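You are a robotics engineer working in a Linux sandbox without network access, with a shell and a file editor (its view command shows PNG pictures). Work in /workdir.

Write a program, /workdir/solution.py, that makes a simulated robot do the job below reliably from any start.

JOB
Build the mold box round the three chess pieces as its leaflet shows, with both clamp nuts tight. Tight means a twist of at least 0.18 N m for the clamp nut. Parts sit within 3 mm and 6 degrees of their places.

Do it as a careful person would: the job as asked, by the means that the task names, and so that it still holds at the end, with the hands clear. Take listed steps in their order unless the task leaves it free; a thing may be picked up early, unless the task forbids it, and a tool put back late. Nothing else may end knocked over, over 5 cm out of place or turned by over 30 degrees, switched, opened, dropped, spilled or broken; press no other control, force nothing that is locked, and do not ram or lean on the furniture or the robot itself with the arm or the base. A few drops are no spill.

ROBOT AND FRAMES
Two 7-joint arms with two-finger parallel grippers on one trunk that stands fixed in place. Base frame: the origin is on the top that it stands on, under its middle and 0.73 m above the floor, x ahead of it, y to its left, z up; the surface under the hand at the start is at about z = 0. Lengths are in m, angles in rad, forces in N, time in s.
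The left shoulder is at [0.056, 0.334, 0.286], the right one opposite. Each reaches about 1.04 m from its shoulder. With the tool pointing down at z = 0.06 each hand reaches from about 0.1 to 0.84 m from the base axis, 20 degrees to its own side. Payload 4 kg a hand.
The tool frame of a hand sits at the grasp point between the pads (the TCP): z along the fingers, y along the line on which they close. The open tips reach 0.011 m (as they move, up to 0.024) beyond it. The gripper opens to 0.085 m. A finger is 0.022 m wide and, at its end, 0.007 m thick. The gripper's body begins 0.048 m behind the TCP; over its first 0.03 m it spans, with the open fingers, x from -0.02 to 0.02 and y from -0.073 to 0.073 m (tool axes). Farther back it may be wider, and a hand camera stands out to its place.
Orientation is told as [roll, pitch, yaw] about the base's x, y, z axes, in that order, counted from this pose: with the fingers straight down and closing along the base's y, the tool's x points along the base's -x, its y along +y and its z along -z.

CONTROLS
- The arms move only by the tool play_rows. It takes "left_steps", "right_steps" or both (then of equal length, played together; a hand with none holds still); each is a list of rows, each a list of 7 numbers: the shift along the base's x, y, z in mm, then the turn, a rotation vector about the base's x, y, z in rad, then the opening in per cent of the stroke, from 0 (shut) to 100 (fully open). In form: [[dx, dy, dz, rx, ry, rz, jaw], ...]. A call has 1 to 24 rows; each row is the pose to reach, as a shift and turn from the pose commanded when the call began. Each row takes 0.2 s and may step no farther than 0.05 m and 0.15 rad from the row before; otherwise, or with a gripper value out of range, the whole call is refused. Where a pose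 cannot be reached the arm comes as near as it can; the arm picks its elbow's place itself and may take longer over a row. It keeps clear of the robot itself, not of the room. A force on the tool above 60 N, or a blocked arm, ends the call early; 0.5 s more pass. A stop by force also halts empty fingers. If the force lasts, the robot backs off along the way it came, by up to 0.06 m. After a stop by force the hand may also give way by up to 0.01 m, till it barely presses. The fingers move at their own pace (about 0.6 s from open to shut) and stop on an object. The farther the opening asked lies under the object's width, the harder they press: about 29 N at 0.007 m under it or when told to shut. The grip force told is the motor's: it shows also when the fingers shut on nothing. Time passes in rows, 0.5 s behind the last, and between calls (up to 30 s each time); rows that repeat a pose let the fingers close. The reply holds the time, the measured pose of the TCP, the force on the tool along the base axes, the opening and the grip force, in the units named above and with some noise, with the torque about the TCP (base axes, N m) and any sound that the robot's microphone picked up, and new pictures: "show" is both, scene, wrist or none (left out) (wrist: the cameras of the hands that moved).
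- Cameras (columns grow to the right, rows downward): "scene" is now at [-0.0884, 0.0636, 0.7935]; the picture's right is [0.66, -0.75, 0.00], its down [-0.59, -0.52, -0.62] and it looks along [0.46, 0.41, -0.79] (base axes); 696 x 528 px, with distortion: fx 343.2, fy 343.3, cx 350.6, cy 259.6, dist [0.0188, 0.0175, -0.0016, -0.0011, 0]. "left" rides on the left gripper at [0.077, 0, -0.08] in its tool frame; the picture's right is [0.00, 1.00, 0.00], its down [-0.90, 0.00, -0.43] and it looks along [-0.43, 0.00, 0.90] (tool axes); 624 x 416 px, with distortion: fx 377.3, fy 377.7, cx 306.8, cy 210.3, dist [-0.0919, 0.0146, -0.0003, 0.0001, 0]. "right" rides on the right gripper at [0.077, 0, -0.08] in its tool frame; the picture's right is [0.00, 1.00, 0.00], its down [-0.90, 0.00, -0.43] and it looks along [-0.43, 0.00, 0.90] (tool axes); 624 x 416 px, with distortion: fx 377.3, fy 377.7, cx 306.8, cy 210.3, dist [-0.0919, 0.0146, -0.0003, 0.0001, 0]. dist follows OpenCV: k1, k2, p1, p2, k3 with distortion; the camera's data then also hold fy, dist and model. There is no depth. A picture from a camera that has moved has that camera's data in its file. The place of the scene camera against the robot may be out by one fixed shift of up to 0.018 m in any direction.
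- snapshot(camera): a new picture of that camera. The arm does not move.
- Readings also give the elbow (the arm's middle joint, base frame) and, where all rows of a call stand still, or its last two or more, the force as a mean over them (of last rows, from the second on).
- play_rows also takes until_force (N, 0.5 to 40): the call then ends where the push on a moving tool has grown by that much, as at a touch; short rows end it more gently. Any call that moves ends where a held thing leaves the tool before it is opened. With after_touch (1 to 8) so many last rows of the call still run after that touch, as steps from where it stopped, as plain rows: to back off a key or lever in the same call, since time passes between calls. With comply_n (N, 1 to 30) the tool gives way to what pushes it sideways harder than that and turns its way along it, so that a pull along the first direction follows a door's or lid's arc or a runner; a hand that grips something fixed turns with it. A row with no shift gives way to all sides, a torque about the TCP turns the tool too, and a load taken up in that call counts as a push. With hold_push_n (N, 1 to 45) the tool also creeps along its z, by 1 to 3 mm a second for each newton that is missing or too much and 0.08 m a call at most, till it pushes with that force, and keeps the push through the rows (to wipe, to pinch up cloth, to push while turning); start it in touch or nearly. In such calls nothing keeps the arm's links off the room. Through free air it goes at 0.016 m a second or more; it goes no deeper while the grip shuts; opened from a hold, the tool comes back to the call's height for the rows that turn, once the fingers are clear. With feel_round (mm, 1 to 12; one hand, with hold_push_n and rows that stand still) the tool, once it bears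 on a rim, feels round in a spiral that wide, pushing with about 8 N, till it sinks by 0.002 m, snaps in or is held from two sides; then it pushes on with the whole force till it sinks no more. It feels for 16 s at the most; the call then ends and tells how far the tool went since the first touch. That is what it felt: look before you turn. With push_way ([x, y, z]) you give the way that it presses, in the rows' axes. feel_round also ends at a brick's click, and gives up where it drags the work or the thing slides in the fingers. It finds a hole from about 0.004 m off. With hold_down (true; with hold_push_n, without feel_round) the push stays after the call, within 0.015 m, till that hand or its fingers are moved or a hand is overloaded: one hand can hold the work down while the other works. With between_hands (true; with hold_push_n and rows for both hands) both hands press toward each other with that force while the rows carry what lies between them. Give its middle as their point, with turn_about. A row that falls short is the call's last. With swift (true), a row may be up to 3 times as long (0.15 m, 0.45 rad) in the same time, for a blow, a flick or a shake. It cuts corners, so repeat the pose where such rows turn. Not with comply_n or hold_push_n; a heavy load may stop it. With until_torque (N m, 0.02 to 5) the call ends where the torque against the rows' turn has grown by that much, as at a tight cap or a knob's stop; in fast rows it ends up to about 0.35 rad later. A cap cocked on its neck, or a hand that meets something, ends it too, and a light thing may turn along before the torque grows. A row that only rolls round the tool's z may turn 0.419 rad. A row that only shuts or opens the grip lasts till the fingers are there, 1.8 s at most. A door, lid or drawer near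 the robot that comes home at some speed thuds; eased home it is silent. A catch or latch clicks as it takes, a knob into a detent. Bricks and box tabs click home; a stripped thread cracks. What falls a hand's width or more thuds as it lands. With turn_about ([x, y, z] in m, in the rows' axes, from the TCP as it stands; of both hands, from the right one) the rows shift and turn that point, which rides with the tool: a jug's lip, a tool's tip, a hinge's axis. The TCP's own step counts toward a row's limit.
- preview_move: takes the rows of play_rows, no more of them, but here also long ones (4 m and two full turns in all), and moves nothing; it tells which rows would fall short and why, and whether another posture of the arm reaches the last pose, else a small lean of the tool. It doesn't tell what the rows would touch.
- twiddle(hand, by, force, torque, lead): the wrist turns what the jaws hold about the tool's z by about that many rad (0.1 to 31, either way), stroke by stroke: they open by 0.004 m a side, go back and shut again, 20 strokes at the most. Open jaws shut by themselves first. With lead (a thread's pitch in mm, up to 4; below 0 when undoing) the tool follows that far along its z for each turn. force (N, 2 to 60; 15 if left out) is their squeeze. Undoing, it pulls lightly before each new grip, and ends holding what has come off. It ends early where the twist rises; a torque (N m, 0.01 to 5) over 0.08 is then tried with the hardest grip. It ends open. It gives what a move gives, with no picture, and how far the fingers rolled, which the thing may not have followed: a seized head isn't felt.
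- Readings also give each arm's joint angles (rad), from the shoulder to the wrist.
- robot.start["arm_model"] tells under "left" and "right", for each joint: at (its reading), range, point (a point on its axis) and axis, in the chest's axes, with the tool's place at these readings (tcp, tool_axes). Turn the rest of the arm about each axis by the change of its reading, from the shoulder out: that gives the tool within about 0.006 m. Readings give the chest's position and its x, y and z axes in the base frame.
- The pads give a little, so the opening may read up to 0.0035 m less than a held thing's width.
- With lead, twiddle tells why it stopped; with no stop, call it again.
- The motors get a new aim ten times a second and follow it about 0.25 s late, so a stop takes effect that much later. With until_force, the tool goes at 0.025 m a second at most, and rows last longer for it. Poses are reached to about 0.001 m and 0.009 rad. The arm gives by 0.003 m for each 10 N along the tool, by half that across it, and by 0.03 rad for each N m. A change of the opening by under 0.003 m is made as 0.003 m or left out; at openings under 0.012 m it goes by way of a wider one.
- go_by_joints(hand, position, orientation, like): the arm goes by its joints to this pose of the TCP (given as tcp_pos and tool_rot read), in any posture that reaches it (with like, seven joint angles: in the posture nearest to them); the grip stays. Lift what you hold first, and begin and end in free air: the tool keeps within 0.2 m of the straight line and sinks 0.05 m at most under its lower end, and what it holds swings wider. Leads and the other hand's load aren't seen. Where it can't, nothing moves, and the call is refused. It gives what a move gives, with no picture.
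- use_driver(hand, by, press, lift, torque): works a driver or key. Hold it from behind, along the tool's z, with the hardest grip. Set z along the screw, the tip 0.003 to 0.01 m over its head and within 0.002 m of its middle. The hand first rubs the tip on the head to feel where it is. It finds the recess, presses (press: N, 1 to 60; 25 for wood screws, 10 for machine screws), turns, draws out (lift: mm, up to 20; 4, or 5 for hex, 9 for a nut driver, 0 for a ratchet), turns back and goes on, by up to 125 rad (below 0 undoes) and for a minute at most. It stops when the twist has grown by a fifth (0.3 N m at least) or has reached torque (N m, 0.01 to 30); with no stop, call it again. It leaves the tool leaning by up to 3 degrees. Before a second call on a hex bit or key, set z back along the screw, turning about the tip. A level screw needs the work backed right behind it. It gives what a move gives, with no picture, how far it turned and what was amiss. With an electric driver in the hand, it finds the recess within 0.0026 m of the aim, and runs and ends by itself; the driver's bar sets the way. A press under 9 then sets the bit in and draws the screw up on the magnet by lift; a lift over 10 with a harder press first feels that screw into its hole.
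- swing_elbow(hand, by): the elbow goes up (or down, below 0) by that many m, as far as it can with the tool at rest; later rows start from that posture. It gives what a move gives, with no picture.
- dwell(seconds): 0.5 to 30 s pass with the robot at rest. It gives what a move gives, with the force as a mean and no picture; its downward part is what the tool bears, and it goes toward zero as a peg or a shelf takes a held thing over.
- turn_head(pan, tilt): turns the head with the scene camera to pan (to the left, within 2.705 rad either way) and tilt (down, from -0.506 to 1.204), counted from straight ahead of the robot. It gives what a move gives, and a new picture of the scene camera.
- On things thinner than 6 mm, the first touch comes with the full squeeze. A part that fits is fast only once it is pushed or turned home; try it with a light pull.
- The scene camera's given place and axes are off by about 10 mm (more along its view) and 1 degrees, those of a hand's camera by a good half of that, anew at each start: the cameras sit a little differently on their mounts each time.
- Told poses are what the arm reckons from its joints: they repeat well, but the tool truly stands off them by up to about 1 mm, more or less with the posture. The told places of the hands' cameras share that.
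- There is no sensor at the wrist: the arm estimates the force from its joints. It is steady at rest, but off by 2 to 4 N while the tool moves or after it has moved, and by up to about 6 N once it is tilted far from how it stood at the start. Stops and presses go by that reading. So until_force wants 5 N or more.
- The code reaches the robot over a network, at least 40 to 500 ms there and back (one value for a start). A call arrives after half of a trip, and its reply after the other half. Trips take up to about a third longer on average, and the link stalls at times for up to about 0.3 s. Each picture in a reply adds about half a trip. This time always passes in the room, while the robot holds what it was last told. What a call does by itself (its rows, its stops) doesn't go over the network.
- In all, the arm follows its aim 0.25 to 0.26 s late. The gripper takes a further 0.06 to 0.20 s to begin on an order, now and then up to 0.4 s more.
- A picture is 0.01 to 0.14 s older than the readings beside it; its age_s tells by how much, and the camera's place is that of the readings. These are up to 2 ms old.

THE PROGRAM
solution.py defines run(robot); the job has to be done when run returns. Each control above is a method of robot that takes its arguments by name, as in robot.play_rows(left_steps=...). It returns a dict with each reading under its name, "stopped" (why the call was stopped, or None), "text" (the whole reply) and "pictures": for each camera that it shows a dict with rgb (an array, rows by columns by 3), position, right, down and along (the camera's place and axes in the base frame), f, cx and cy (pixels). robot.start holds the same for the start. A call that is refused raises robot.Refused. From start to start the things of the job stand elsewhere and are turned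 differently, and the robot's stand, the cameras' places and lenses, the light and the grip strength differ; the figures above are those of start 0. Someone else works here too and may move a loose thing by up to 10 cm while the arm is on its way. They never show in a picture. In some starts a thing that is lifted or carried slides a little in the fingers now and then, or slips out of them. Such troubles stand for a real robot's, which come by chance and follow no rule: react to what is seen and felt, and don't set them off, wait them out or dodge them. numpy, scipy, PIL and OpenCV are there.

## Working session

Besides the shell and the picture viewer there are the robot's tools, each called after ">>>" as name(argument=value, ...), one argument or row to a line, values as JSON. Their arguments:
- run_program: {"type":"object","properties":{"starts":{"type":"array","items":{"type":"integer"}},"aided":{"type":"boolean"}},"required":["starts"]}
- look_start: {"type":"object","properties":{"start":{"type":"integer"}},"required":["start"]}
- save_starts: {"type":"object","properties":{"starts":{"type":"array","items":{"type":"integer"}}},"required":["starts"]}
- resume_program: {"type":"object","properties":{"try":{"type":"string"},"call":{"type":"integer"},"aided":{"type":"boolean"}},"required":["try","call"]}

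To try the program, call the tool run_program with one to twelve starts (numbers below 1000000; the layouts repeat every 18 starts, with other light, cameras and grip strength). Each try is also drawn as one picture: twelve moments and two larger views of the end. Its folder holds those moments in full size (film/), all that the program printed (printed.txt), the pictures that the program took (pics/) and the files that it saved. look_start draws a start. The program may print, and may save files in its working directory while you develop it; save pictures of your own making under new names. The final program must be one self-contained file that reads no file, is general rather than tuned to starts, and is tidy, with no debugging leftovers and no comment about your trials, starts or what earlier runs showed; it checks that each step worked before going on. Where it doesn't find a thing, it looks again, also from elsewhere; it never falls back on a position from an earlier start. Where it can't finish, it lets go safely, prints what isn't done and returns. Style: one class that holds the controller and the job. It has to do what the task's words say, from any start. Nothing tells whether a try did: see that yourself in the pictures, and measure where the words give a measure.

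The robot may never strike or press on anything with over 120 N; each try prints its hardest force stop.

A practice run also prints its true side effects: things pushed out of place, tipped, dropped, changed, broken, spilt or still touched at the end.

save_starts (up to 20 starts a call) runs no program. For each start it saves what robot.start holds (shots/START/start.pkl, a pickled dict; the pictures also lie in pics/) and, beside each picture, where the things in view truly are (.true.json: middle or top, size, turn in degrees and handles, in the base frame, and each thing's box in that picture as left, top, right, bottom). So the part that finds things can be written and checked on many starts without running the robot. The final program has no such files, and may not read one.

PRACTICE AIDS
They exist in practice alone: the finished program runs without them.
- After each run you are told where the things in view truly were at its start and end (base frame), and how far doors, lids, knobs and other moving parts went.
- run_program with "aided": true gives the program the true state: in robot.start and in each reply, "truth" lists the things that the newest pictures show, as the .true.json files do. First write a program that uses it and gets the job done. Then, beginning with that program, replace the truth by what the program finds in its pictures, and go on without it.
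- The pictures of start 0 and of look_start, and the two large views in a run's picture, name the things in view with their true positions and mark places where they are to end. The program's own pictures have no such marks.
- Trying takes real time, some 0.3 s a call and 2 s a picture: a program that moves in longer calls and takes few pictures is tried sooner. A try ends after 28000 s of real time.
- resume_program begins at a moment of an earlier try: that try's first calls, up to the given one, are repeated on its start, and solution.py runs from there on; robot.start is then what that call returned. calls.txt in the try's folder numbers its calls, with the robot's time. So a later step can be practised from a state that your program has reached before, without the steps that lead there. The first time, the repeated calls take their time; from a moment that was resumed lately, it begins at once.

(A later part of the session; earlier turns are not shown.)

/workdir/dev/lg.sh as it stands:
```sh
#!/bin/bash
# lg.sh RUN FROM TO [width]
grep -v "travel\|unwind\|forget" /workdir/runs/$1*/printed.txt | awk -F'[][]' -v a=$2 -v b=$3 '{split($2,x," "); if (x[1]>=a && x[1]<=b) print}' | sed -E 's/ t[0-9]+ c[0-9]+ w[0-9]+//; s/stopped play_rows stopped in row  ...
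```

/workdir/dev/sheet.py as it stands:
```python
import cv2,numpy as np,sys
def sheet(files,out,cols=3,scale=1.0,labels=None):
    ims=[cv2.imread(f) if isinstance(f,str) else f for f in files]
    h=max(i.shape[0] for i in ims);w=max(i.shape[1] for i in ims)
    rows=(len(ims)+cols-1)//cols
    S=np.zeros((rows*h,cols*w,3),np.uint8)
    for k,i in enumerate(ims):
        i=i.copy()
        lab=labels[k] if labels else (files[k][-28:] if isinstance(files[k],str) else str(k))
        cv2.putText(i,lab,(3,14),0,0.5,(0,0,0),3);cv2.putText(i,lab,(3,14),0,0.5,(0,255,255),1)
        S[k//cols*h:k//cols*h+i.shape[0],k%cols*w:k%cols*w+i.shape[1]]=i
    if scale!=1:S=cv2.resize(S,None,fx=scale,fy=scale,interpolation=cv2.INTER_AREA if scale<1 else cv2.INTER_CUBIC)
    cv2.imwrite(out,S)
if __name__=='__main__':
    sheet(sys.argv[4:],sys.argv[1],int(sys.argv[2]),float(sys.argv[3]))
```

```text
start 157: the program ran to its end; ended at 1519 s after 455 calls; force stops 0; side effects: none; picture: runs/040_start157/film.png
truly, at the start (base frame, m): mold base middle [0.317, 0.357, 0.049], turned -83.0 degrees; resin rook middle [0.279, 0.147, 0.025], turned 0.0 degrees; resin bishop middle [0.216, 0.122, 0.028], turned -22.0 degrees; resin pawn middle [0.227, 0.062, 0.022], turned -154.0 degrees; corner post middle [0.127, 0.131, 0.035], turned -110.0 degrees; corner post middle [0.342, 0.16, 0.035], turned -158.0 degrees; corner post middle [0.045, 0.243, 0.035], turned -178.0 degrees; long wall middle [0.325, 0.675, 0.035], turned 0.0 degrees; long wall middle [0.325, 0.595, 0.035], turned 0.0 degrees; short wall middle [0.325, 0.635, 0.035], turned 0.0 degrees; short wall middle [0.325, 0.555, 0.035], turned 0.0 degrees; top frame middle [0.18, 0.38, 0.016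], turned -90.0 degrees; clamp nut middle [0.183, 0.57, 0.007], turned 106.0 degrees; clamp nut middle [0.174, 0.707, 0.007], turned 125.0 degrees; leaflet middle [0.537, 0.323, 0.133], turned -93.0 degrees; cracked grey wheel middle [0.21, -0.13, 0.005], turned -90.0 degrees
truly, at the end (base frame, m): mold base middle [0.316, 0.36, 0.049], turned -82.0 degrees; resin rook middle [0.311, 0.398, 0.036], turned 85.0 degrees; resin bishop middle [0.317, 0.358, 0.039], turned -43.0 degrees; resin pawn middle [0.323, 0.321, 0.033], turned 110.0 degrees; corner post middle [0.342, 0.433, 0.043], turned -172.0 degrees; corner post middle [0.291, 0.288, 0.043], turned 8.0 degrees; corner post middle [0.362, 0.298, 0.043], turned 98.0 degrees; corner post middle [0.271, 0.422, 0.043], turned -82.0 degrees; long wall middle [0.352, 0.365, 0.047], turned -82.0 degrees; long wall middle [0.281, 0.355, 0.047], turned -82.0 degrees; short wall middle [0.326, 0.293, 0.047], turned 8.0 degrees; short wall middle [0.307, 0.428, 0.047], turned 9.0 degrees; top frame middle [0.316, 0.359, 0.082], turned 98.0 degrees; clamp nut middle [0.331, 0.259, 0.093], turned 69.0 degrees; clamp nut middle [0.301, 0.461, 0.093], turned 3.0 degrees; brown flat box left front ear middle [0.12, -0.738, 0.002], turned to -0.0 degrees (shut 90.0, open 0.0)
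truly, parts that move: brown flat box left front ear turns from 90 (shut) to 0 (open) degrees: -0 at the start, -0 to -0 on the way, -0 at the end
                                                                                                                                                                                                                                                                                                                                                                                                                                                                                                                                                                                                                                                                                                                                                                                                                                                                                                                                                                                                                                                                                                                                                                                                                                                                                                                                                                                                                                                                                                                                                                                                                                                                                                                                                                                                                                                                                                                                                                                                                                                                                                                                                                                                                                                                                                                                            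                                                                                                                                                                                                                                                    end

start 158: the program ran to its end; ended at 1243 s after 382 calls; force stops 0; side effects: none; picture: runs/040_start158/film.png
truly, at the start (base frame, m): mold base middle [0.392, 0.016, 0.049], turned -89.0 degrees; resin rook middle [0.118, -0.1, 0.025], turned -96.0 degrees; resin bishop middle [0.305, -0.231, 0.028], turned -61.0 degrees; resin pawn middle [0.389, -0.14, 0.022], turned 29.0 degrees; corner post middle [0.392, -0.316, 0.035], turned 118.0 degrees; corner post middle [0.179, -0.19, 0.035], turned 68.0 degrees; corner post middle [0.24, -0.263, 0.035], turned 64.0 degrees; corner post middle [0.229, -0.126, 0.035], turned -102.0 degrees; long wall middle [0.375, 0.325, 0.035], turned 0.0 degrees; long wall middle [0.375, 0.245, 0.035], turned 0.0 degrees; short wall middle [0.375, 0.285, 0.035], turned 0.0 degrees; short wall middle [0.375, 0.205, 0.035], turned 0.0 degrees; top frame middle [0.23, 0.03, 0.016], turned -90.0 degrees; clamp nut middle [0.118, 0.025, 0.007], turned -74.0 degrees; clamp nut middle [0.223, 0.2, 0.007], turned 115.0 degrees; leaflet middle [0.599, 0.042, 0.133], turned -92.0 degrees
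truly, at the end (base frame, m): mold base middle [0.39, 0.015, 0.049], turned -90.0 degrees; resin rook middle [0.391, 0.054, 0.036], turned -82.0 degrees; resin bishop middle [0.391, 0.013, 0.039], turned -31.0 degrees; resin pawn middle [0.391, -0.024, 0.033], turned 45.0 degrees; corner post middle [0.355, 0.084, 0.043], turned -90.0 degrees; corner post middle [0.426, -0.053, 0.043], turned 89.0 degrees; corner post middle [0.427, 0.083, 0.043], turned -180.0 degrees; corner post middle [0.355, -0.053, 0.043], turned -2.0 degrees; long wall middle [0.355, 0.016, 0.047], turned -90.0 degrees; long wall middle [0.427, 0.015, 0.047], turned -90.0 degrees; short wall middle [0.391, -0.053, 0.047], turned 0.0 degrees; short wall middle [0.391, 0.083, 0.047], turned 0.0 degrees; top frame middle [0.39, 0.015, 0.082], turned -90.0 degrees; clamp nut middle [0.391, -0.087, 0.093], turned -107.0 degrees; clamp nut middle [0.39, 0.117, 0.093], turned 63.0 degrees; small thumb nut middle [0.278, -0.63, 0.084], turned -90.0 degrees
                                                                                                                                                                                                                                                                                                                                                                                                                                                                                                                                                                                                                                                                                                                                                                                                                                                                                                                                                                                                                                                                                                                                                                                                                                                                                                                                                                                                             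                                                                                                                                                                                                                                                                                                                                                                                                                                                                                                                                                                                                                                                                                                                                                                                                                                                                                                                                                                                                                                                                                                                                                                                   end

start 159: the program ran to its end; ended at 1390 s after 435 calls; force stops 0; side effects: none; picture: runs/040_start159/film.png
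truly, at the start (base frame, m): mold base middle [0.43, -0.07, 0.049], turned -180.0 degrees; resin rook middle [0.296, 0.16, 0.025], turned -38.0 degrees; resin bishop middle [0.155, -0.286, 0.028], turned -101.0 degrees; resin pawn middle [0.234, 0.012, 0.022], turned -138.0 degrees; corner post middle [0.531, 0.175, 0.035], turned -96.0 degrees; corner post middle [0.137, -0.025, 0.035], turned 81.0 degrees; corner post middle [0.214, 0.071, 0.035], turned 89.0 degrees; corner post middle [0.218, -0.135, 0.035], turned 86.0 degrees; long wall middle [0.725, -0.075, 0.035], turned -90.0 degrees; long wall middle [0.645, -0.075, 0.035], turned -90.0 degrees; short wall middle [0.685, -0.075, 0.035], turned -90.0 degrees; short wall middle [0.605, -0.075, 0.035], turned -90.0 degrees; top frame middle [0.447, 0.07, 0.016], turned -179.0 degrees; clamp nut middle [0.632, 0.201, 0.007], turned -87.0 degrees; clamp nut middle [0.487, -0.16, 0.007], turned -112.0 degrees; leaflet middle [0.424, -0.295, 0.133], turned 179.0 degrees
truly, at the end (base frame, m): mold base middle [0.43, -0.069, 0.049], turned 180.0 degrees; resin rook middle [0.469, -0.069, 0.036], turned -98.0 degrees; resin bishop middle [0.428, -0.07, 0.039], turned 4.0 degrees; resin pawn middle [0.391, -0.069, 0.033], turned 162.0 degrees; corner post middle [0.361, -0.033, 0.043], turned -90.0 degrees; corner post middle [0.498, -0.033, 0.043], turned 180.0 degrees; corner post middle [0.498, -0.105, 0.043], turned 90.0 degrees; corner post middle [0.362, -0.105, 0.043], turned 0.0 degrees; long wall middle [0.429, -0.106, 0.047], turned 0.0 degrees; long wall middle [0.429, -0.033, 0.047], turned 180.0 degrees; short wall middle [0.362, -0.068, 0.047], turned -90.0 degrees; short wall middle [0.498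, -0.068, 0.047], turned -90.0 degrees; top frame middle [0.43, -0.069, 0.082], turned 180.0 degrees; clamp nut middle [0.328, -0.069, 0.093], turned -147.0 degrees; clamp nut middle [0.532, -0.069, 0.093], turned -134.0 degrees
                                                                                                                                                                                                                                                                                                                                                                                                                                                                                                                                                                                                                                                                                                                                                                                                                                                                                                                                                                                                                                                                                                                                                                                                                                                                                                                                                                                                                                                                                                                                                                                                                                                                                                                                                                                                                                                                                                                                                                                                                                                                                                                                                                                                                                                           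                                                                                                                                                                                                                                                                                                                                     end

start 160: the program ran to its end; ended at 1223 s after 360 calls; force stops 0; side effects: none; picture: runs/040_start160/film.png
truly, at the start (base frame, m): mold base middle [0.361, 0.462, 0.049], turned -88.0 degrees; resin rook middle [0.314, 0.272, 0.025], turned 145.0 degrees; resin bishop middle [0.545, 0.209, 0.028], turned -83.0 degrees; resin pawn middle [0.453, 0.414, 0.022], turned -161.0 degrees; corner post middle [0.47, 0.2, 0.035], turned -69.0 degrees; corner post middle [0.165, 0.316, 0.035], turned -5.0 degrees; corner post middle [0.192, 0.194, 0.035], turned 87.0 degrees; corner post middle [0.451, 0.352, 0.035], turned 77.0 degrees; long wall middle [0.375, 0.775, 0.035], turned 0.0 degrees; long wall middle [0.375, 0.695, 0.035], turned 0.0 degrees; short wall middle [0.375, 0.735, 0.035], turned 0.0 degrees; short wall middle [0.375, 0.655, 0.035], turned 0.0 degrees; top frame middle [0.23, 0.48, 0.016], turned -90.0 degrees; clamp nut middle [0.501, 0.757, 0.007], turned -139.0 degrees; clamp nut middle [0.174, 0.719, 0.007], turned 12.0 degrees; leaflet middle [0.591, 0.494, 0.133], turned -90.0 degrees
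truly, at the end (base frame, m): mold base middle [0.36, 0.461, 0.049], turned -89.0 degrees; resin rook middle [0.36, 0.5, 0.036], turned -155.0 degrees; resin bishop middle [0.359, 0.459, 0.039], turned -98.0 degrees; resin pawn middle [0.36, 0.422, 0.033], turned -146.0 degrees; corner post middle [0.395, 0.529, 0.043], turned -179.0 degrees; corner post middle [0.324, 0.393, 0.043], turned 0.0 degrees; corner post middle [0.323, 0.529, 0.043], turned -89.0 degrees; corner post middle [0.397, 0.393, 0.043], turned 91.0 degrees; long wall middle [0.324, 0.461, 0.047], turned -89.0 degrees; long wall middle [0.396, 0.462, 0.047], turned -89.0 degrees; short wall middle [0.36, 0.393, 0.047], turned 1.0 degrees; short wall middle [0.358, 0.529, 0.047], turned 1.0 degrees; top frame middle [0.359, 0.461, 0.082], turned -90.0 degrees; clamp nut middle [0.361, 0.359, 0.093], turned 171.0 degrees; clamp nut middle [0.358, 0.563, 0.093], turned -32.0 degrees; white insert carton middle [0.005, -0.665, 0.01], turned 4.0 degrees
truly, parts that move: brown flat box inner wall turns from 90 (shut) to 0 (open) degrees: -0 at the start, -0 to -0 on the way, -0 at the end
                                                                                                                                                                                                                                                                                                                                                                                                                                                                                                                                                                                                                                                                                                                                                                                                                                                                                                                                                                                                                                                                                                                                                                                                                                                                 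                                                                                                                                                                                                                                                                                                                                                                                                                                                                                                                                                                                                                                                                                                                                                                                                                                                                                                                                                                                                                                                                                                                                                                                                                                                                                                                               end

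start 161: the program ran to its end; ended at 1326 s after 405 calls; force stops 0; side effects: none; picture: runs/040_start161/film.png
truly, at the start (base frame, m): mold base middle [0.387, 0.096, 0.049], turned -85.0 degrees; resin rook middle [0.636, -0.073, 0.025], turned -149.0 degrees; resin bishop middle [0.386, -0.108, 0.028], turned -60.0 degrees; resin pawn middle [0.238, -0.059, 0.022], turned 149.0 degrees; corner post middle [0.448, -0.145, 0.035], turned -175.0 degrees; corner post middle [0.316, -0.116, 0.035], turned 77.0 degrees; corner post middle [0.107, -0.025, 0.035], turned 144.0 degrees; corner post middle [0.596, -0.205, 0.035], turned 50.0 degrees; long wall middle [0.375, 0.425, 0.035], turned 0.0 degrees; long wall middle [0.375, 0.345, 0.035], turned 0.0 degrees; short wall middle [0.375, 0.385, 0.035], turned 0.0 degrees; short wall middle [0.375, 0.305, 0.035], turned 0.0 degrees; top frame middle [0.24, 0.11, 0.016], turned -90.0 degrees; clamp nut middle [0.078, 0.121, 0.007], turned -84.0 degrees; clamp nut middle [0.202, 0.437, 0.007], turned -3.0 degrees; leaflet middle [0.596, 0.192, 0.133], turned -92.0 degrees
truly, at the end (base frame, m): mold base middle [0.385, 0.095, 0.049], turned -85.0 degrees; resin rook middle [0.382, 0.133, 0.036], turned -143.0 degrees; resin bishop middle [0.385, 0.092, 0.039], turned -129.0 degrees; resin pawn middle [0.388, 0.056, 0.033], turned 139.0 degrees; corner post middle [0.354, 0.024, 0.043], turned 5.0 degrees; corner post middle [0.343, 0.16, 0.043], turned -85.0 degrees; corner post middle [0.415, 0.166, 0.043], turned -175.0 degrees; corner post middle [0.426, 0.03, 0.043], turned 94.0 degrees; long wall middle [0.421, 0.099, 0.047], turned -85.0 degrees; long wall middle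 [0.349, 0.092, 0.047], turned -85.0 degrees; short wall middle [0.379, 0.163, 0.047], turned 5.0 degrees; short wall middle [0.39, 0.028, 0.047], turned 5.0 degrees; top frame middle [0.385, 0.094, 0.082], turned -85.0 degrees; clamp nut middle [0.393, -0.007, 0.093], turned -180.0 degrees; clamp nut middle [0.376, 0.196, 0.093], turned 41.0 degrees; small thumb nut middle [0.278, -0.53, 0.084], turned -90.0 degrees
                                                                                                                                                                                                                                                                                                                                                                                                                                                                                                                                                                                                                                                                                                                                                                                                                                                                                                                                                                                                                                                                                                                                                                                                                                                                                                                                                                                                                                                                                                                                                                                                                                                                                                                                                                                                                                                                                                                                                                                                                                                           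                                                                                                                                                                                                                                                                                                                                                                                                                                                                                                                                     end

start 162: the program ran to its end; ended at 1313 s after 423 calls; force stops 0; side effects: none; picture: runs/040_start162/film.png
truly, at the start (base frame, m): mold base middle [0.365, 0.438, 0.049], turned -92.0 degrees; resin rook middle [0.317, 0.217, 0.025], turned -173.0 degrees; resin bishop middle [0.204, 0.129, 0.028], turned -50.0 degrees; resin pawn middle [0.454, 0.291, 0.022], turned -94.0 degrees; corner post middle [0.211, 0.559, 0.035], turned 72.0 degrees; corner post middle [0.118, 0.194, 0.035], turned -22.0 degrees; corner post middle [0.568, 0.151, 0.035], turned -161.0 degrees; corner post middle [0.343, 0.267, 0.035], turned 174.0 degrees; long wall middle [0.375, 0.725, 0.035], turned 0.0 degrees; long wall middle [0.375, 0.645, 0.035], turned 0.0 degrees; short wall middle [0.375, 0.685, 0.035], turned 0.0 degrees; short wall middle [0.375, 0.605, 0.035], turned 0.0 degrees; top frame middle [0.224, 0.354, 0.016], turned -85.0 degrees; clamp nut middle [0.348, 0.78, 0.007], turned 126.0 degrees; clamp nut middle [0.137, 0.569, 0.007], turned 85.0 degrees; small thumb nut middle [0.321, -0.202, 0.084], turned -90.0 degrees
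truly, at the end (base frame, m): mold base middle [0.365, 0.439, 0.049], turned -95.0 degrees; resin rook middle [0.369, 0.479, 0.036], turned -148.0 degrees; resin bishop middle [0.365, 0.438, 0.039], turned 95.0 degrees; resin pawn middle [0.362, 0.401, 0.033], turned -68.0 degrees; corner post middle [0.407, 0.505, 0.043], turned 175.0 degrees; corner post middle [0.324, 0.375, 0.043], turned -5.0 degrees; corner post middle [0.335, 0.51, 0.043], turned -94.0 degrees; corner post middle [0.395, 0.369, 0.043], turned 85.0 degrees; long wall middle [0.401, 0.437, 0.047], turned -95.0 degrees; long wall middle [0.33, 0.443, 0.047], turned -95.0 degrees; short wall middle [0.371, 0.508, 0.047], turned -5.0 degrees; short wall middle [0.36, 0.372, 0.047], turned -5.0 degrees; top frame middle [0.365, 0.44, 0.082], turned -95.0 degrees; clamp nut middle [0.373, 0.541, 0.093], turned 50.0 degrees; clamp nut middle [0.357, 0.338, 0.093], turned 63.0 degrees; white insert carton middle [0.005, -0.715, 0.01], turned 4.0 degrees
                                                                                                                                                                                                                                                                                                                                                                                                                                                                                                                                                                                                                                                                                                                                                                                                                                                                                                                                                                                                                                                                                                                                                                                                                                                                                                                                                                                                                 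                                                                                                                                                                                                                                                                                                                                                                                                                                                                                                                                                                                                                                                                                                                                                                                                                                                                                                                                                                                                                                                                                                                                                                               end

start 163: the program ran to its end; ended at 1502 s after 461 calls; force stops 0; side effects: none; picture: runs/040_start163/film.png
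truly, at the start (base frame, m): mold base middle [0.37, 0.43, 0.049], turned -90.0 degrees; resin rook middle [0.275, 0.191, 0.025], turned -145.0 degrees; resin bishop middle [0.268, 0.287, 0.028], turned 178.0 degrees; resin pawn middle [0.582, 0.168, 0.022], turned 27.0 degrees; corner post middle [0.101, 0.225, 0.035], turned 89.0 degrees; corner post middle [0.22, 0.238, 0.035], turned -94.0 degrees; corner post middle [0.411, 0.182, 0.035], turned 76.0 degrees; corner post middle [0.454, 0.501, 0.035], turned -99.0 degrees; long wall middle [0.375, 0.725, 0.035], turned 0.0 degrees; long wall middle [0.375, 0.645, 0.035], turned 0.0 degrees; short wall middle [0.375, 0.685, 0.035], turned 0.0 degrees; short wall middle [0.375, 0.605, 0.035], turned 0.0 degrees; top frame middle [0.232, 0.446, 0.016], turned -90.0 degrees; clamp nut middle [0.144, 0.358, 0.007], turned -180.0 degrees; leaflet middle [0.588, 0.455, 0.133], turned -90.0 degrees; cracked grey wheel middle [0.26, -0.08, 0.005], turned -90.0 degrees
truly, at the end (base frame, m): mold base middle [0.369, 0.43, 0.049], turned -90.0 degrees; resin rook middle [0.369, 0.47, 0.036], turned -40.0 degrees; resin bishop middle [0.369, 0.429, 0.039], turned 133.0 degrees; resin pawn middle [0.369, 0.391, 0.033], turned 43.0 degrees; corner post middle [0.332, 0.499, 0.043], turned -90.0 degrees; corner post middle [0.333, 0.362, 0.043], turned 0.0 degrees; corner post middle [0.405, 0.363, 0.043], turned 90.0 degrees; corner post middle [0.405, 0.499, 0.043], turned -179.0 degrees; long wall middle [0.405, 0.431, 0.047], turned -90.0 degrees; long wall middle [0.333, 0.431, 0.047], turned -90.0 degrees; short wall middle [0.368, 0.498, 0.047], turned 0.0 degrees; short wall middle [0.369, 0.362, 0.047],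 turned 0.0 degrees; top frame middle [0.369, 0.43, 0.082], turned -90.0 degrees; clamp nut middle [0.368, 0.532, 0.093], turned -100.0 degrees; clamp nut middle [0.37, 0.328, 0.093], turned 142.0 degrees; white insert carton middle [0.005, -0.715, 0.01], turned 4.0 degrees
truly, parts that move: brown flat box left front ear turns from 90 (shut) to 0 (open) degrees: -0 at the start, -0 to -0 on the way, -0 at the end
                                                                                                                                                                                                                                                                                                                                                                                                                                                                                                                                                                                                                                                                                                                                                                                                                                                                                                                                                                                                                                                                                                                                                                                                                                                                                                                                                                                                                                                                                                                                                                                                                                                                                                                                                                                                                                                                                                                                                                                                                                                         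                                                                                                                                                                                                                                                                                                                                                                                                                                                                                                                                       end
```

```bash
cd /workdir; grep -E "TROUBLE|Traceback|HOOK|Not done|built and|SOUND|TIGHTEN|is not in its" runs/040_start*/printed.txt | cut -c1-220
```

```text
runs/040_start152/printed.txt:[354 t1196 c86 w1590] TIGHTEN -0.102 True
runs/040_start152/printed.txt:[361 t1235 c89 w1660] TIGHTEN 0.102 True
runs/040_start152/printed.txt:[368 t1272 c92 w1727] TIGHTEN -0.102 True
runs/040_start152/printed.txt:The mold box is built and clamped.
runs/040_start153/printed.txt:[ 97 t230 c26 w239] TROUBLE RuntimeError('the pawn is not where it was')
runs/040_start153/printed.txt:[380 t1136 c97 w1560] TIGHTEN -0.102 True
runs/040_start153/printed.txt:[436 t1247 c100 w1752] TIGHTEN 0.102 True
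runs/040_start153/printed.txt:[475 t1332 c103 w1890] TIGHTEN -0.102 True
runs/040_start153/printed.txt:The mold box is built and clamped.
runs/040_start154/printed.txt:[366 t1142 c87 w1515] TIGHTEN -0.102 True
runs/040_start154/printed.txt:[389 t1205 c90 w1625] TIGHTEN 0.102 True
runs/040_start154/printed.txt:[396 t1238 c93 w1685] TIGHTEN -0.102 True
runs/040_start154/printed.txt:The mold box is built and clamped.
runs/040_start155/printed.txt:[324 t815 c81 w986] TROUBLE RuntimeError('the mold base was not found')
runs/040_start155/printed.txt:[339 t857 c87 w1019] TROUBLE RuntimeError('the nut is not where it was')
runs/040_start155/printed.txt:[422 t1294 c117 w1703] TIGHTEN -0.102 True
runs/040_start155/printed.txt:[445 t1360 c120 w1831] TIGHTEN 0.102 True
runs/040_start155/printed.txt:[452 t1393 c123 w1892] TIGHTEN -0.102 True
runs/040_start155/printed.txt:The mold box is built and clamped.
runs/040_start156/printed.txt:[374 t1156 c92 w1621] TIGHTEN -0.102 True
runs/040_start156/printed.txt:[397 t1213 c96 w1725] TIGHTEN 0.102 True
runs/040_start156/printed.txt:[404 t1246 c99 w1789] TIGHTEN -0.102 True
runs/040_start156/printed.txt:The mold box is built and clamped.
runs/040_start157/printed.txt:[436 t1429 c148 w1854] TIGHTEN -0.102 True
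runs/040_start157/printed.txt:[444 t1472 c152 w1920] TIGHTEN 0.102 True
runs/040_start157/printed.txt:[451 t1505 c155 w1977] TIGHTEN -0.102 True
runs/040_start157/printed.txt:The mold box is built and clamped.
runs/040_start158/printed.txt:[364 t1160 c91 w1636] TIGHTEN -0.102 True
runs/040_start158/printed.txt:[371 t1195 c94 w1704] TIGHTEN 0.102 True
runs/040_start158/printed.txt:[378 t1230 c97 w1770] TIGHTEN -0.102 True
runs/040_start158/printed.txt:The mold box is built and clamped.
runs/040_start159/printed.txt:[171 t405 c40 w417] TROUBLE RuntimeError('the post slipped out of the fingers')
runs/040_start159/printed.txt:[336 t914 c84 w1072] TROUBLE RuntimeError('the nut is not where it was')
runs/040_start159/printed.txt:[385 t1243 c95 w1652] TIGHTEN -0.102 True
runs/040_start159/printed.txt:[424 t1340 c97 w1820] TIGHTEN 0.102 True
runs/040_start159/printed.txt:[431 t1377 c100 w1883] TIGHTEN -0.102 True
runs/040_start159/printed.txt:The mold box is built and clamped.
runs/040_start160/printed.txt:[340 t1129 c101 w1567] TIGHTEN -0.102 True
runs/040_start160/printed.txt:[348 t1174 c103 w1651] TIGHTEN 0.102 True
runs/040_start160/printed.txt:[355 t1208 c105 w1714] TIGHTEN -0.102 True
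runs/040_start160/printed.txt:The mold box is built and clamped.
runs/040_start161/printed.txt:[387 t1241 c89 w1747] TIGHTEN -0.102 True
runs/040_start161/printed.txt:[394 t1276 c92 w1818] TIGHTEN 0.102 True
runs/040_start161/printed.txt:[401 t1311 c95 w1881] TIGHTEN -0.102 True
runs/040_start161/printed.txt:The mold box is built and clamped.
runs/040_start162/printed.txt:[387 t1202 c104 w1658] TIGHTEN -0.102 True
runs/040_start162/printed.txt:[411 t1263 c106 w1770] TIGHTEN 0.102 True
runs/040_start162/printed.txt:[419 t1300 c108 w1828] TIGHTEN -0.102 True
runs/040_start162/printed.txt:The mold box is built and clamped.
runs/040_start163/printed.txt:[322 t762 c109 w820] TROUBLE RuntimeError('the nut is not where it was')
runs/040_start163/printed.txt:[366 t1010 c123 w1172] TROUBLE RuntimeError('the fingers did not get round the nut')
runs/040_start163/printed.txt:[442 t1412 c148 w1838] TIGHTEN -0.102 True
runs/040_start163/printed.txt:[450 t1455 c150 w1919] TIGHTEN 0.102 True
runs/040_start163/printed.txt:[457 t1488 c152 w1975] TIGHTEN -0.102 True
runs/040_start163/printed.txt:The mold box is built and clamped.
```

```bash
cd /workdir; dev/lg.sh 040_start155 300 345 200; echo ------; dev/lg.sh 040_start163 340 400 200; echo -----; dev/lg.sh 040_start159 160 200 200
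```

```text
[302] picked nut width 0.0257 grip [ 0.2 -0.4 29. ] [-180. -0.4 -165.1]
[304] track base True [355.1 32.3 0. ] [ 0. 0. -90.1] 
[304] grip [ 0.2 1. 30.3] [ 179.9 -0.6 -165.1] 0.7 145 0.74 w 0.0257 
[306] track base True [355.5 32.1 0. ] [ 0. 0. -90.1] 
[306] grip [ 0.1 0.9 30.4] [ 180. -0.6 -165.1] 0.7 142 0.74 w 0.0257 
[308] TOUCH row 4 [0.3551, -0.0705, 0.1257] [0.7, 2.7, 0.6] 0.0257
[309] feel left tool went since the first touch: [-0.0084, -0.0067, -0.0047] | chest position: [-0.0, -0.0001, 0.2857] | chest axes: [[1.0, 0.0, 0.0], [0.0, 1.0, 0.0], [0.0, 0.0, 1.0]] | head pan, til
[310] inserted nut base [5.1, -3.1, 4.3]
[312] delivered nut base [355.3 -69.9 86. ] [ 0. 0. -90.1]
[313] tw 12.5 0.12 12.497 5 0.1
[314] tw 12.5 0.12 12.497 5 0.0
[315] tw 6.42 0.12 6.423 3 0.0
[315] twiddle left 5 0.12 False [347.4 -77.4 116.6] [-177.8 1.5 149.5]
[317] track base False [355.5 32.1 0. ] [ 0. 0. -90.1] 
[320] track base False [355.5 32.1 0. ] [ 0. 0. -90.1] 
[320] find_base left [360.8 76.1 -13. ] [ 5.2 13.1 -88.9] 0.34 339 1.35
[320] track base False [355.5 32.1 0. ] [ 0. 0. -90.1] 
[322] track base False [355.5 32.1 0. ] [ 0. 0. -90.1] 
[322] find_base left [357.3 -13. -31. ] [ 1. 4.9 -85.3] 0.1 277 1.8
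[322] track base False [355.5 32.1 0. ] [ 0. 0. -90.1] 
[324] track base False [355.5 32.1 0. ] [ 0. 0. -90.1] 
[324] find_base left [369.4 55.1 -0.6] [ -1. -0. -120.7] 0.05 278 1.91
[324] track base False [355.5 32.1 0. ] [ 0. 0. -90.1] 
[324] TROUBLE RuntimeError('the mold base was not found')
[326] track base False [355.5 32.1 0. ] [ 0. 0. -90.1] 
[326] find_base left [348.3 -15. -13.7] [ -0.2 7.3 -95.2] 0.18 305 1.68
[326] track base False [355.5 32.1 0. ] [ 0. 0. -90.1] 
[328] track base False [355.5 32.1 0. ] [ 0. 0. -90.1] 
[328] find_base left [350.4 -13.6 -14.5] [ 2.6 8.9 -93.3] 0.34 312 1.37
[328] track base False [355.5 32.1 0. ] [ 0. 0. -90.1] 
[330] track base True [350.6 23.8 0. ] [ 0. 0. -91.8] 
[330] sits post [-0.068 -0.036] None
[330] sits post [ 0.068 -0.036] None
[330] sits post [0.068 0.036] None
[330] sits post [-0.068 0.036] None
[330] sits short wall [-0.068 0. ] None
[330] sits short wall [0.068 0. ] None
[330] sits long wall [ 0. -0.036] None
[330] sits long wall [0. 0.036] None
[330] inspected
[330] plan nut [0.081 0.077] 2.67 right lean 0/0 w26 -> base [0.354 0.126 0.086] tilt 0
[330] plan_step nut [0.081 0.077] 2.67 right lean 0/0 w26 -> base [0.354 0.126 0.086] tilt 0
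[336] measure nut True [79.4 76. -0.2] [ 0. -0. 0.] 
[336] approached nut [0.079 0.076] 2.84 right lean 0/0 w26 -> base [0.354 0.126 0.086] tilt 0
[339] shows nut False [0. 0. 0.] 
[339] TROUBLE RuntimeError('the nut is not where it was')
[342] track base True [350.6 22.8 0. ] [ 0. 0. -91.8] 
[342] sits post [-0.068 -0.036] None
[342] sits post [ 0.068 -0.036] None
[342] sits post [0.068 0.036] None
[342] sits post [-0.068 0.036] None
[342] sits short wall [-0.068 0. ] None
[342] sits short wall [0.068 0. ] None
[342] sits long wall [ 0. -0.036] None
[342] sits long wall [0. 0.036] None
[342] inspected
------
[342] picked nut width 0.0261 grip [-0.1 0.1 27.9] [179.9 0.2 29.8]
[345] track base True [370.7 428.6 0. ] [ 0. 0. -89.5] 
[345] grip [ 0.2 1. 27.9] [179.9 0.2 29.8] 0.93 164 0.28 w 0.0261 
[347] track base True [370.6 428.5 0. ] [ 0. 0. -89.5] 
[347] grip [ 0.2 1. 28.3] [179.9 0.3 29.8] 0.95 166 0.25 w 0.0261 
[349] inserted nut base [-1.1, -0.6, 4.5]
[351] delivered nut base [369.7 530.5 86. ] [ 0. 0. -89.5]
[352] tw 12.5 0.12 12.497 6 0.0
[353] tw 12.5 0.12 12.497 6 0.1
[354] tw 6.42 0.12 6.423 4 0.1
[354] twiddle left 5 0.12 False [368.8 532. 116.8] [-178.4 1.1 -59.2]
[356] track base True [369.2 429.5 0. ] [ 0. 0. -89.1] 
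[356] sits pawn [0.039 0. ] None
[356] sits post [ 0.068 -0.036] None
[356] sits post [0.068 0.036] None
[356] sits post [-0.068 0.036] None
[356] sits short wall [-0.068 0. ] None
[356] sits short wall [0.068 0. ] None
[356] sits long wall [ 0. -0.036] None
[356] sits long wall [0. 0.036] None
[356] plan nut [0.144 0.358] 4.43 right lean 30/30 w26 -> table [0.418 0.184 0. ] tilt 0
[356] plan_step nut [0.144 0.358] 4.43 right lean 30/30 w26 -> table [0.418 0.184 0. ] tilt 0
[362] measure nut True [140.6 358.8 -0.7] [ 0. 0. -0.] 
[362] approached nut [0.141 0.359] 4.38 right lean 30/30 w26 -> table [0.418 0.184 0. ] tilt 0
[365] shows nut True [0.4 0. 0.7] 
[366] TROUBLE RuntimeError('the fingers did not get round the nut')
[370] track base True [368.7 431.5 0. ] [ 0. 0. -89.] 
[370] sits post [-0.068 -0.036] None
[370] sits post [ 0.068 -0.036] None
[370] sits post [0.068 0.036] None
[370] sits short wall [-0.068 0. ] None
[370] sits short wall [0.068 0. ] None
[370] sits long wall [ 0. -0.036] None
[370] sits long wall [0. 0.036] None
[370] sits nut [-0.102 0. ] None
[370] inspected
[381] SETTLE nut [142.5 358.1 18.3] [-175.4 -1.3 -18.1] astray 
[381] examined ['nut'] [0.143 0.357 0.02 ]
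[381] sought nut
[381] plan NONE
[381] plan_step nut [0.143 0.358] 3.86 left lean 36/36 w26 CRAMPED -> table [0.298 0.184 0.015] tilt 175
[384] shows nut True [ 0.5 -1.4 -0.1] 
[384] measure nut True [143. 356.7 18.3] [-180. -4.8 56. ] 
[384] approached nut [0.143 0.357] 3.84 left lean 36/36 w26 CRAMPED -> table [0.298 0.184 0.015] tilt 175
[387] shows nut True [ 0.6 -0.5 -0.7] 
[390] picked nut width 0.0261 grip [ 1.8 -0.5 14.1] [-22.7 33.8 -37.2]
[394] TOUCH row 8 [0.3048, 0.1823, 0.0298] [0.2, 2.9, -1.1] 0.0261
[395] delivered nut table [297.7 184.1 15. ] [180. -4.8 25.8]
-----
[160] inserted post base [0.3, 0.3, 3.4]
[161] delivered post base [498.1 -33.7 8. ] [ 0. 0. -179.9]
[163] track base True [429.8 -70. 0. ] [ 0. 0. 180.] 
[163] sits rook [-0.039 0. ] None
[163] plan post [0.213 0.072] 1.08 left lean 0/0 w20 -> base [ 0.498 -0.106 0.008] tilt 0
[163] plan_step post [0.213 0.072] 1.08 left lean 0/0 w20 -> base [ 0.498 -0.106 0.008] tilt 0
[165] measure post True [213.3 71.2 0.1] [ 0. -0. 89.] 
[165] approached post [0.213 0.071] 1.04 left lean 0/0 w20 -> base [ 0.498 -0.106 0.008] tilt 0
[168] shows post True [ 0.1 0.1 -0.1] 
[171] stopped play_rows stopped in row 9 (left hand): the held thing left the tool; the commanded pose is now the measured one [0.2126, 0.0714, 0.1704] [-0.3, -0.2, -0.6] 0.0
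[171] TROUBLE RuntimeError('the post slipped out of the fingers')
[173] track base True [429.7 -69.6 0. ] [ 0. 0. -179.9] 
[173] inspected
[182] SETTLE post [213.5 72. 69. ] [179.8 0. 179. ] 
[182] examined ['post'] [0.213 0.072 0.02 ]
[182] sought post
[182] plan post [0.214 0.072] 1.10 left lean 0/0 w20 -> base [ 0.498 -0.106 0.008] tilt 0
[182] plan_step post [0.214 0.072] 1.10 left lean 0/0 w20 -> base [ 0.498 -0.106 0.008] tilt 0
[184] measure post True [213.1 71.9 0. ] [ 0. -0. 89.3] 
[184] approached post [0.213 0.072] 1.04 left lean 0/0 w20 -> base [ 0.498 -0.106 0.008] tilt 0
[187] shows post True [-0.2 0.3 -0. ] 
[190] picked post width 0.02 grip [ 0.1 0.2 69.5] [179.6 -0.2 0.4]
[192] track base True [429.7 -69.7 0. ] [ 0. 0. -179.8] 
[192] grip [ 0.2 -0. 69.7] [179.6 -0.2 0.4] 1.0 99 0.07 w 0.02 
[194] track base True [429.7 -69.8 0. ] [ 0. 0. -179.8] 
[194] grip [ 0.2 0.1 69.4] [179.6 -0.2 0.4] 1.0 100 0.1 w 0.02 
[196] inserted post base [0.4, 1.4, 2.8]
[197] delivered post base [ 497.9 -105.6 8. ] [ 0. 0. 90.2]
[200] track base True [430.2 -69.8 0. ] [ 0. 0. -179.9] 
[200] inspected
[200] plan short wall [ 0.606 -0.075] 2.16 left lean 0/0 w5 -> base [ 0.498 -0.07 0.016] tilt 0
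[200] plan_step short wall [ 0.606 -0.075] 2.16 left lean 0/0 w5 -> base [ 0.498 -0.07 0.016] tilt 0
```

View /workdir/runs/040_start155/film.png

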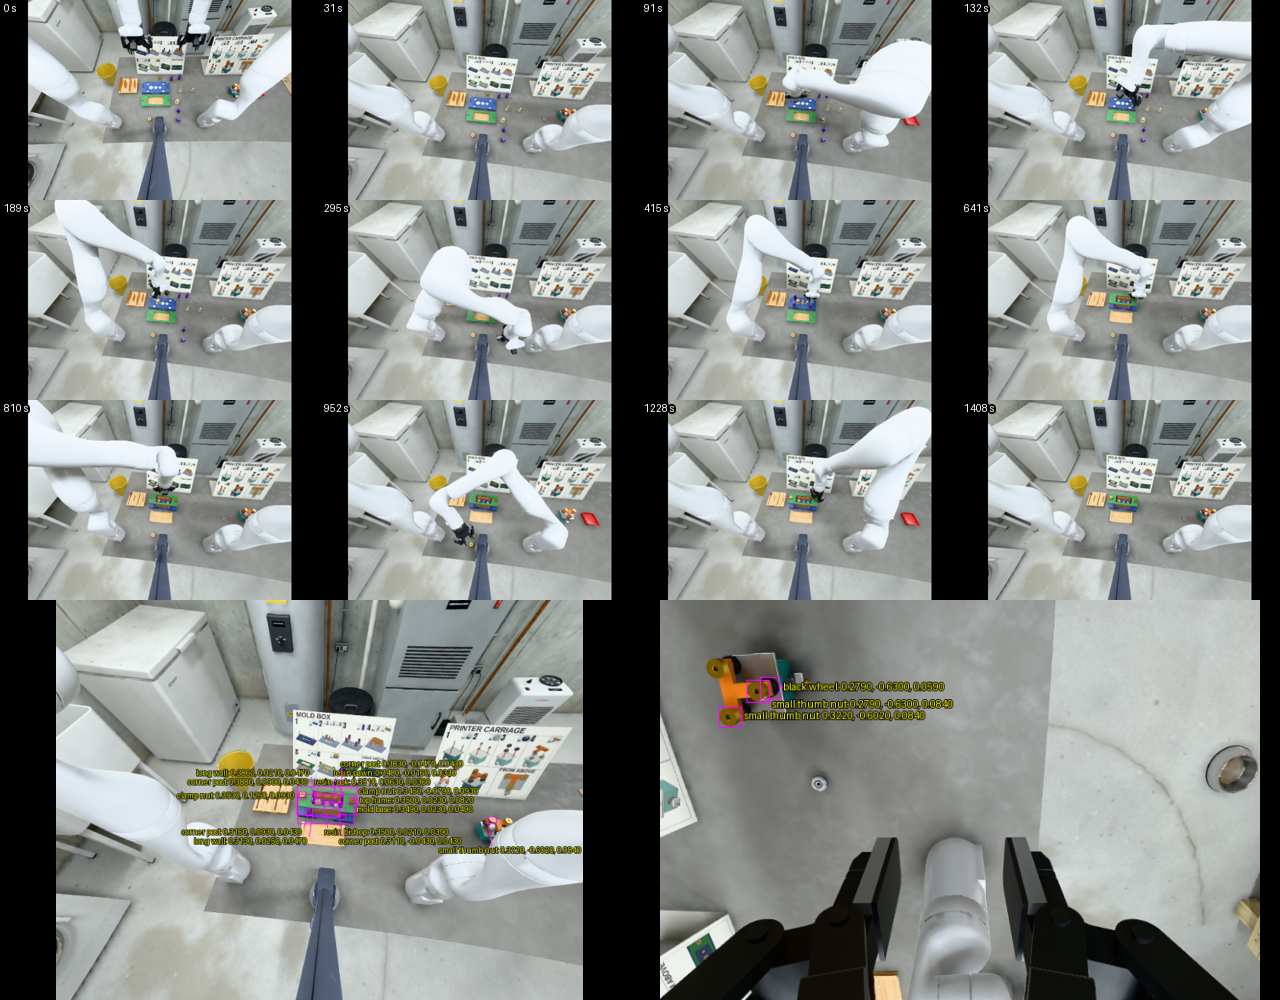

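```bash
cd /workdir; sed -n 300,322p src/50_class.py; sed -n 566,624p src/50_class.py; ls runs/040_start155/ | grep -v state | head -80 | tr '\n' ' '; ls runs/040_start155/pics | tail -30 | tr '\n' ' '
```

```text
        return views

    def fit_holder(self, holder, view, pose, doubt, reaches=(8, 4, 2.5)):
        """Fits the rack by its walls, or the base with its posts and frame; under a held frame, with all its parts."""
        things = self.riders(holder) or [holder]
        if holder is self.base:
            things = [holder] + [part for part in self.riders(holder)
                                 if self.holds("frame") or part.kind in ("post", "frame")]
        return fit([view], mesh_on(holder.pose, things), pose, doubt, self.bodies(*things), reaches)

    def find_base(self, view):
        """The base's pose as one picture shows it, from afar or with a camera yet to be calibrated."""
        pose = search([view], KINDS["base"], [body_of(leaflet) for leaflet in self.known("leaflet")])[0]
        if np.cos(yaw_of(pose) - yaw_of(self.base.pose)) < 0:
            pose = pose @ flat_pose(0, 0, 0, np.pi)
        results = []
        for yaw in (0,) if any(seat.part for seat in self.seats) else (0, np.pi):
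            guess = pose @ flat_pose(0, 0, 0, yaw)
            rough = self.fit_holder(self.base, view, guess, doubt_of(12, 12, 1, 4), (16, 12, 6))
            results.append(self.fit_holder(self.base, view, rough.pose, doubt_of(5, 5, 2, 2), (6, 3, 2.5)))
        return min(results, key=lambda result: result.miss)

    def calibrate(self):
        self.things.append(part)

    def track(self, holder, view, guess=None):
        """Brings the pose of the base or the rack, and of the parts in it, up to date; tells whether it was seen."""
        start = holder.pose if guess is None else guess
        firm = 0.33 if holder is not self.base else 0.25 if self.holds("frame") else 0.45
        for doubt, count in ((doubt_of(1, 0.4, 0.1, 0.15), 40), (doubt_of(3, 0.4, 0.1, 1.5), 120)):
            result = self.fit_holder(holder, view, start, doubt)
            if result.support > 0.55 and result.firmness > firm and result.count >= count:
                pose = levelled(result.pose, 0)
                for part in self.riders(holder):
                    part.pose = pose @ inverse(holder.pose) @ part.pose
                holder.pose = pose
                return True
        return False

    def watch_base(self, views):
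        """Adds a picture of the whole base to some views; the base is searched for if it has been moved."""
        for distance in (0.3, 0.36, 0.42):
            view = self.look_at(self.base.pose[:3, 3], distance, unlike=views)
            if view is not None:
                views.append(view)
                if self.track(self.base, view) or self.track(self.base, view, levelled(self.find_base(view).pose, 0)):
                    return view
        raise RuntimeError("the mold base was not found")

    def sits(self, seat, view):
        """Whether a picture shows a seat's part in place, or None where too little of it is in sight."""
        part, others = seat.part, self.bodies(seat.part)
        if "wall" in seat.kind:
            return shows_wall(view, part, others)
        result = fit([view], KINDS[seat.kind].face, part.pose, doubt_of(1.5, 0.5, 0.5, 1.5), others, (6, 3, 2.5))
        if result.count < 40:
            return None
        return bool(result.support > 0.45 and apart(result.pose, part.pose) < 0.0025)

    def looks_right(self, view, newest):
        """Whether a picture shows the newest part in its seat, and no other one out of place."""
        return self.track(self.base, view) and self.sits(newest, view) and not any(
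            self.sits(seat, view) is False for seat in all_but(self.seats, [newest]) if seat.part)

    def inspect(self):
        """Looks at the parts on the base; a seat whose part is plainly not in it is free again."""
        seats, views = [seat for seat in self.seats if seat.part], []
        verdicts, covered = [[] for _ in seats], any(seat.kind == "frame" for seat in seats)
        for _ in range(3):
            view = self.watch_base(views)
            for seat, said in zip(seats, verdicts):
                said.append(True in said or self.sits(seat, view))
            if all(True in said or (covered and False not in said) for said in verdicts):
                return
        for seat, said in zip(seats, verdicts):
            if True not in said and said.count(False) >= 2:
                print(f"a {seat.kind} is not in its seat")
                self.forget(seat.part)
                seat.part, self.clamped, self.tight = None, False, False

    # ---- Planning ----

calls.txt d061_measure.jpg d069_grip.jpg d079_measure.jpg d087_grip.jpg d096_measure.jpg d104_grip.jpg d115_measure.jpg d123_grip.jpg d125_grip.jpg d132_measure.jpg d142_grip.jpg d144_grip.jpg d151_measure.jpg d159_grip.jpg d161_grip.jpg d168_measure.jpg d176_grip.jpg d178_grip.jpg d186_measure.jpg d194_grip.jpg d196_grip.jpg d208_measure.jpg d216_grip.jpg d218_grip.jpg d229_measure.jpg d237_grip.jpg d239_grip.jpg d250_measure.jpg d258_grip.jpg d260_grip.jpg d276_measure.jpg d284_grip.jpg d286_grip.jpg d296_measure.jpg d304_grip.jpg d306_grip.jpg d336_measure.jpg d339_shows.jpg d368_measure.jpg d388_measure.jpg d396_grip.jpg d398_grip.jpg film film.png looks.pkl pics printed.txt solution.py 418_right.json 418_right.png 421_right.json 421_right.png 431_right.json 431_right.png 433_right.json 433_right.png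 436_right.json 436_right.png 438_right.json 438_right.png 441_right.json 441_right.png 447_right.json 447_right.png 449_right.json 449_right.png 461_right.json 461_right.png 463_right.json 463_right.png 471_right.json 471_right.png 479_right.json 479_right.png 503_right.json 503_right.png 510_right.json 510_right.png 
```

```bash
cd /workdir; ls runs | tail -14 | tr '\n' ' '; tail -3 solution.py; diff <(cat src/*.py dev/hook.py) solution.py && echo same; cat dev/lib.py | head -70
```

```text
039_start143 039_start151 040_start152 040_start153 040_start154 040_start155 040_start156 040_start157 040_start158 040_start159 040_start160 040_start161 040_start162 040_start163     except Exception: _tb.print_exc(file=__import__("sys").stdout)
    _log("end")
    print(" " * 2500 * (not _RESUME) + "end")
same
import glob,json,pickle,sys,time
sys.path.insert(0,'/workdir/dev')
exec(''.join(open(f).read() for f in sorted(glob.glob('/workdir/src/*.py'))))
from sheet import sheet
np.set_printoptions(precision=4,suppress=True,linewidth=200)
def load_pic(path):
    p=json.load(open(path[:-4]+'.json')); p['rgb']=cv2.imread(path)[...,::-1].copy(); return p
def draw(view,bodies,others=(),scale=2,crop=False,size=400):
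    os_=[outline(view,m,p,list(others)) for m,p in bodies]
    px=np.vstack([o.pixels for o in os_]+[np.zeros((0,2))])
    im=np.clip(view.rgb[...,::-1],0,255).astype('u1')
    if crop and len(px):
        c=(px.max(0)+px.min(0))/2; s=max(40,np.ptp(px,axis=0).max()*0.6); scale=size/2/s
        im=cv2.warpAffine(im,np.array([[scale,0,size/2-c[0]*scale],[0,scale,size/2-c[1]*scale]]),(size,size),flags=cv2.INTER_CUBIC); px=(px-c)*scale+size/2
    else:
        im=cv2.resize(im,None,fx=scale,fy=scale,interpolation=cv2.INTER_CUBIC); px=(px+0.5)*scale-0.5
    for p in px: cv2.circle(im,tuple(np.round(p).astype(int)),1 if scale>1.3 else 0,(0,0,255),-1)
    return im
def show(pose): return f'{np.round(pose[:3,3]*1000,1)} {np.round(np.degrees(Rotation.from_matrix(pose[:3,:3]).as_euler("xyz")),1)}'
def load_view(path):
    p=load_pic(path); return view_of(p,colour_cast(p['rgb']))
def load_looks(run):
    """views with the job's state at each look of a run"""
    run=glob.glob(f'/workdir/runs/{run}*')[0]
    out=[]; f=open(f'{run}/looks.pkl','rb')
    pics={p[:-5]+'.png':json.load(open(p))['position'] for p in sorted(glob.glob(f'{run}/pics/*.json')) if 'true' not in p}
    used=set()
    while True:
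        try: s=pickle.load(f)
        except EOFError: break
        c=[p for p,q in pics.items() if np.abs(np.array(q)-s['told'][:3,3]).max()<1e-6 and s['camera'] in p.split('/')[-1]]
        s['file']=([p for p in c if p not in used and '/000_' not in p] or c)[0]; used.add(s['file']); out.append(s)
    return out
def view_at(s):
    v=view_of(load_pic(s['file']),s['cast']); v.pose=s['pose']; v.camera=s['camera']; v.yaw=0
    assert np.abs(v.told-s['told']).max()<1e-3
    if s['camera'] in HANDS: v.fingers=[(finger_mesh(s['width']),s['tool'])]
    return v
def job_at(s,start=7):
    J=MoldBoxBuilder(SimpleNamespace(start=pickle.load(open(f'/workdir/shots/{start%18}/start.pkl','rb'))))
    J.things=[SimpleNamespace(**{'astray':False,'doubts':0,**t}) for t in s['things']]; b=J.known('base')
    if b: J.base.pose=b[0].pose; J.things=[J.base]+all_but(J.things,b)
    J.mounts={h:np.eye(4) for h in HANDS}
    J.parked={h:np.vstack([rod(J.arms[h].shoulder,J.arms[h].shoulder+[0,0,0.4],0.07),rod(J.resting_pose(h,1.6*g,0.27,0)[:3,3]+[0,0,0.08],J.resting_pose(h,1.6*g,0.27,0)[:3,3]+[0,0,0.3],0.11)]) for h,g in zip(HANDS,(1,-1))}
    if b: J.area=np.vstack([carry(t.pose,KINDS[t.kind].mesh.points)[:,:2] for t in J.things if t.kind!='leaflet'])
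    for seat in J.seats:
        seat.part=next((t for t in J.known(seat.kind) if np.linalg.norm(t.pose[:3,3]-pose_at(seat)[:3,3])<0.003),None)
    if s['camera'] in HANDS:
        h=s['camera']; J.active=h; J.load=s['load'] and SimpleNamespace(**{'astray':False,**s['load']})
        J.readings[h+'_tcp_pos']=s['tool'][:3,3]; J.readings[h+'_tool_rot']=tool_angles(s['tool']); J.readings[h+'_gripper_width']=s['width']
    return J
def job_of(run,n):
    d=glob.glob(f'/workdir/runs/{run}*')[0]; st=int(d.split('start')[1])
    J=MoldBoxBuilder(SimpleNamespace(start=pickle.load(open(f'/workdir/shots/{st%18}/start.pkl','rb'))))
    vars(J).update(pickle.load(open(f'{d}/state_{n:03d}.pkl','rb')))
    for seat in J.seats: seat.toll=0.0
    return J
```

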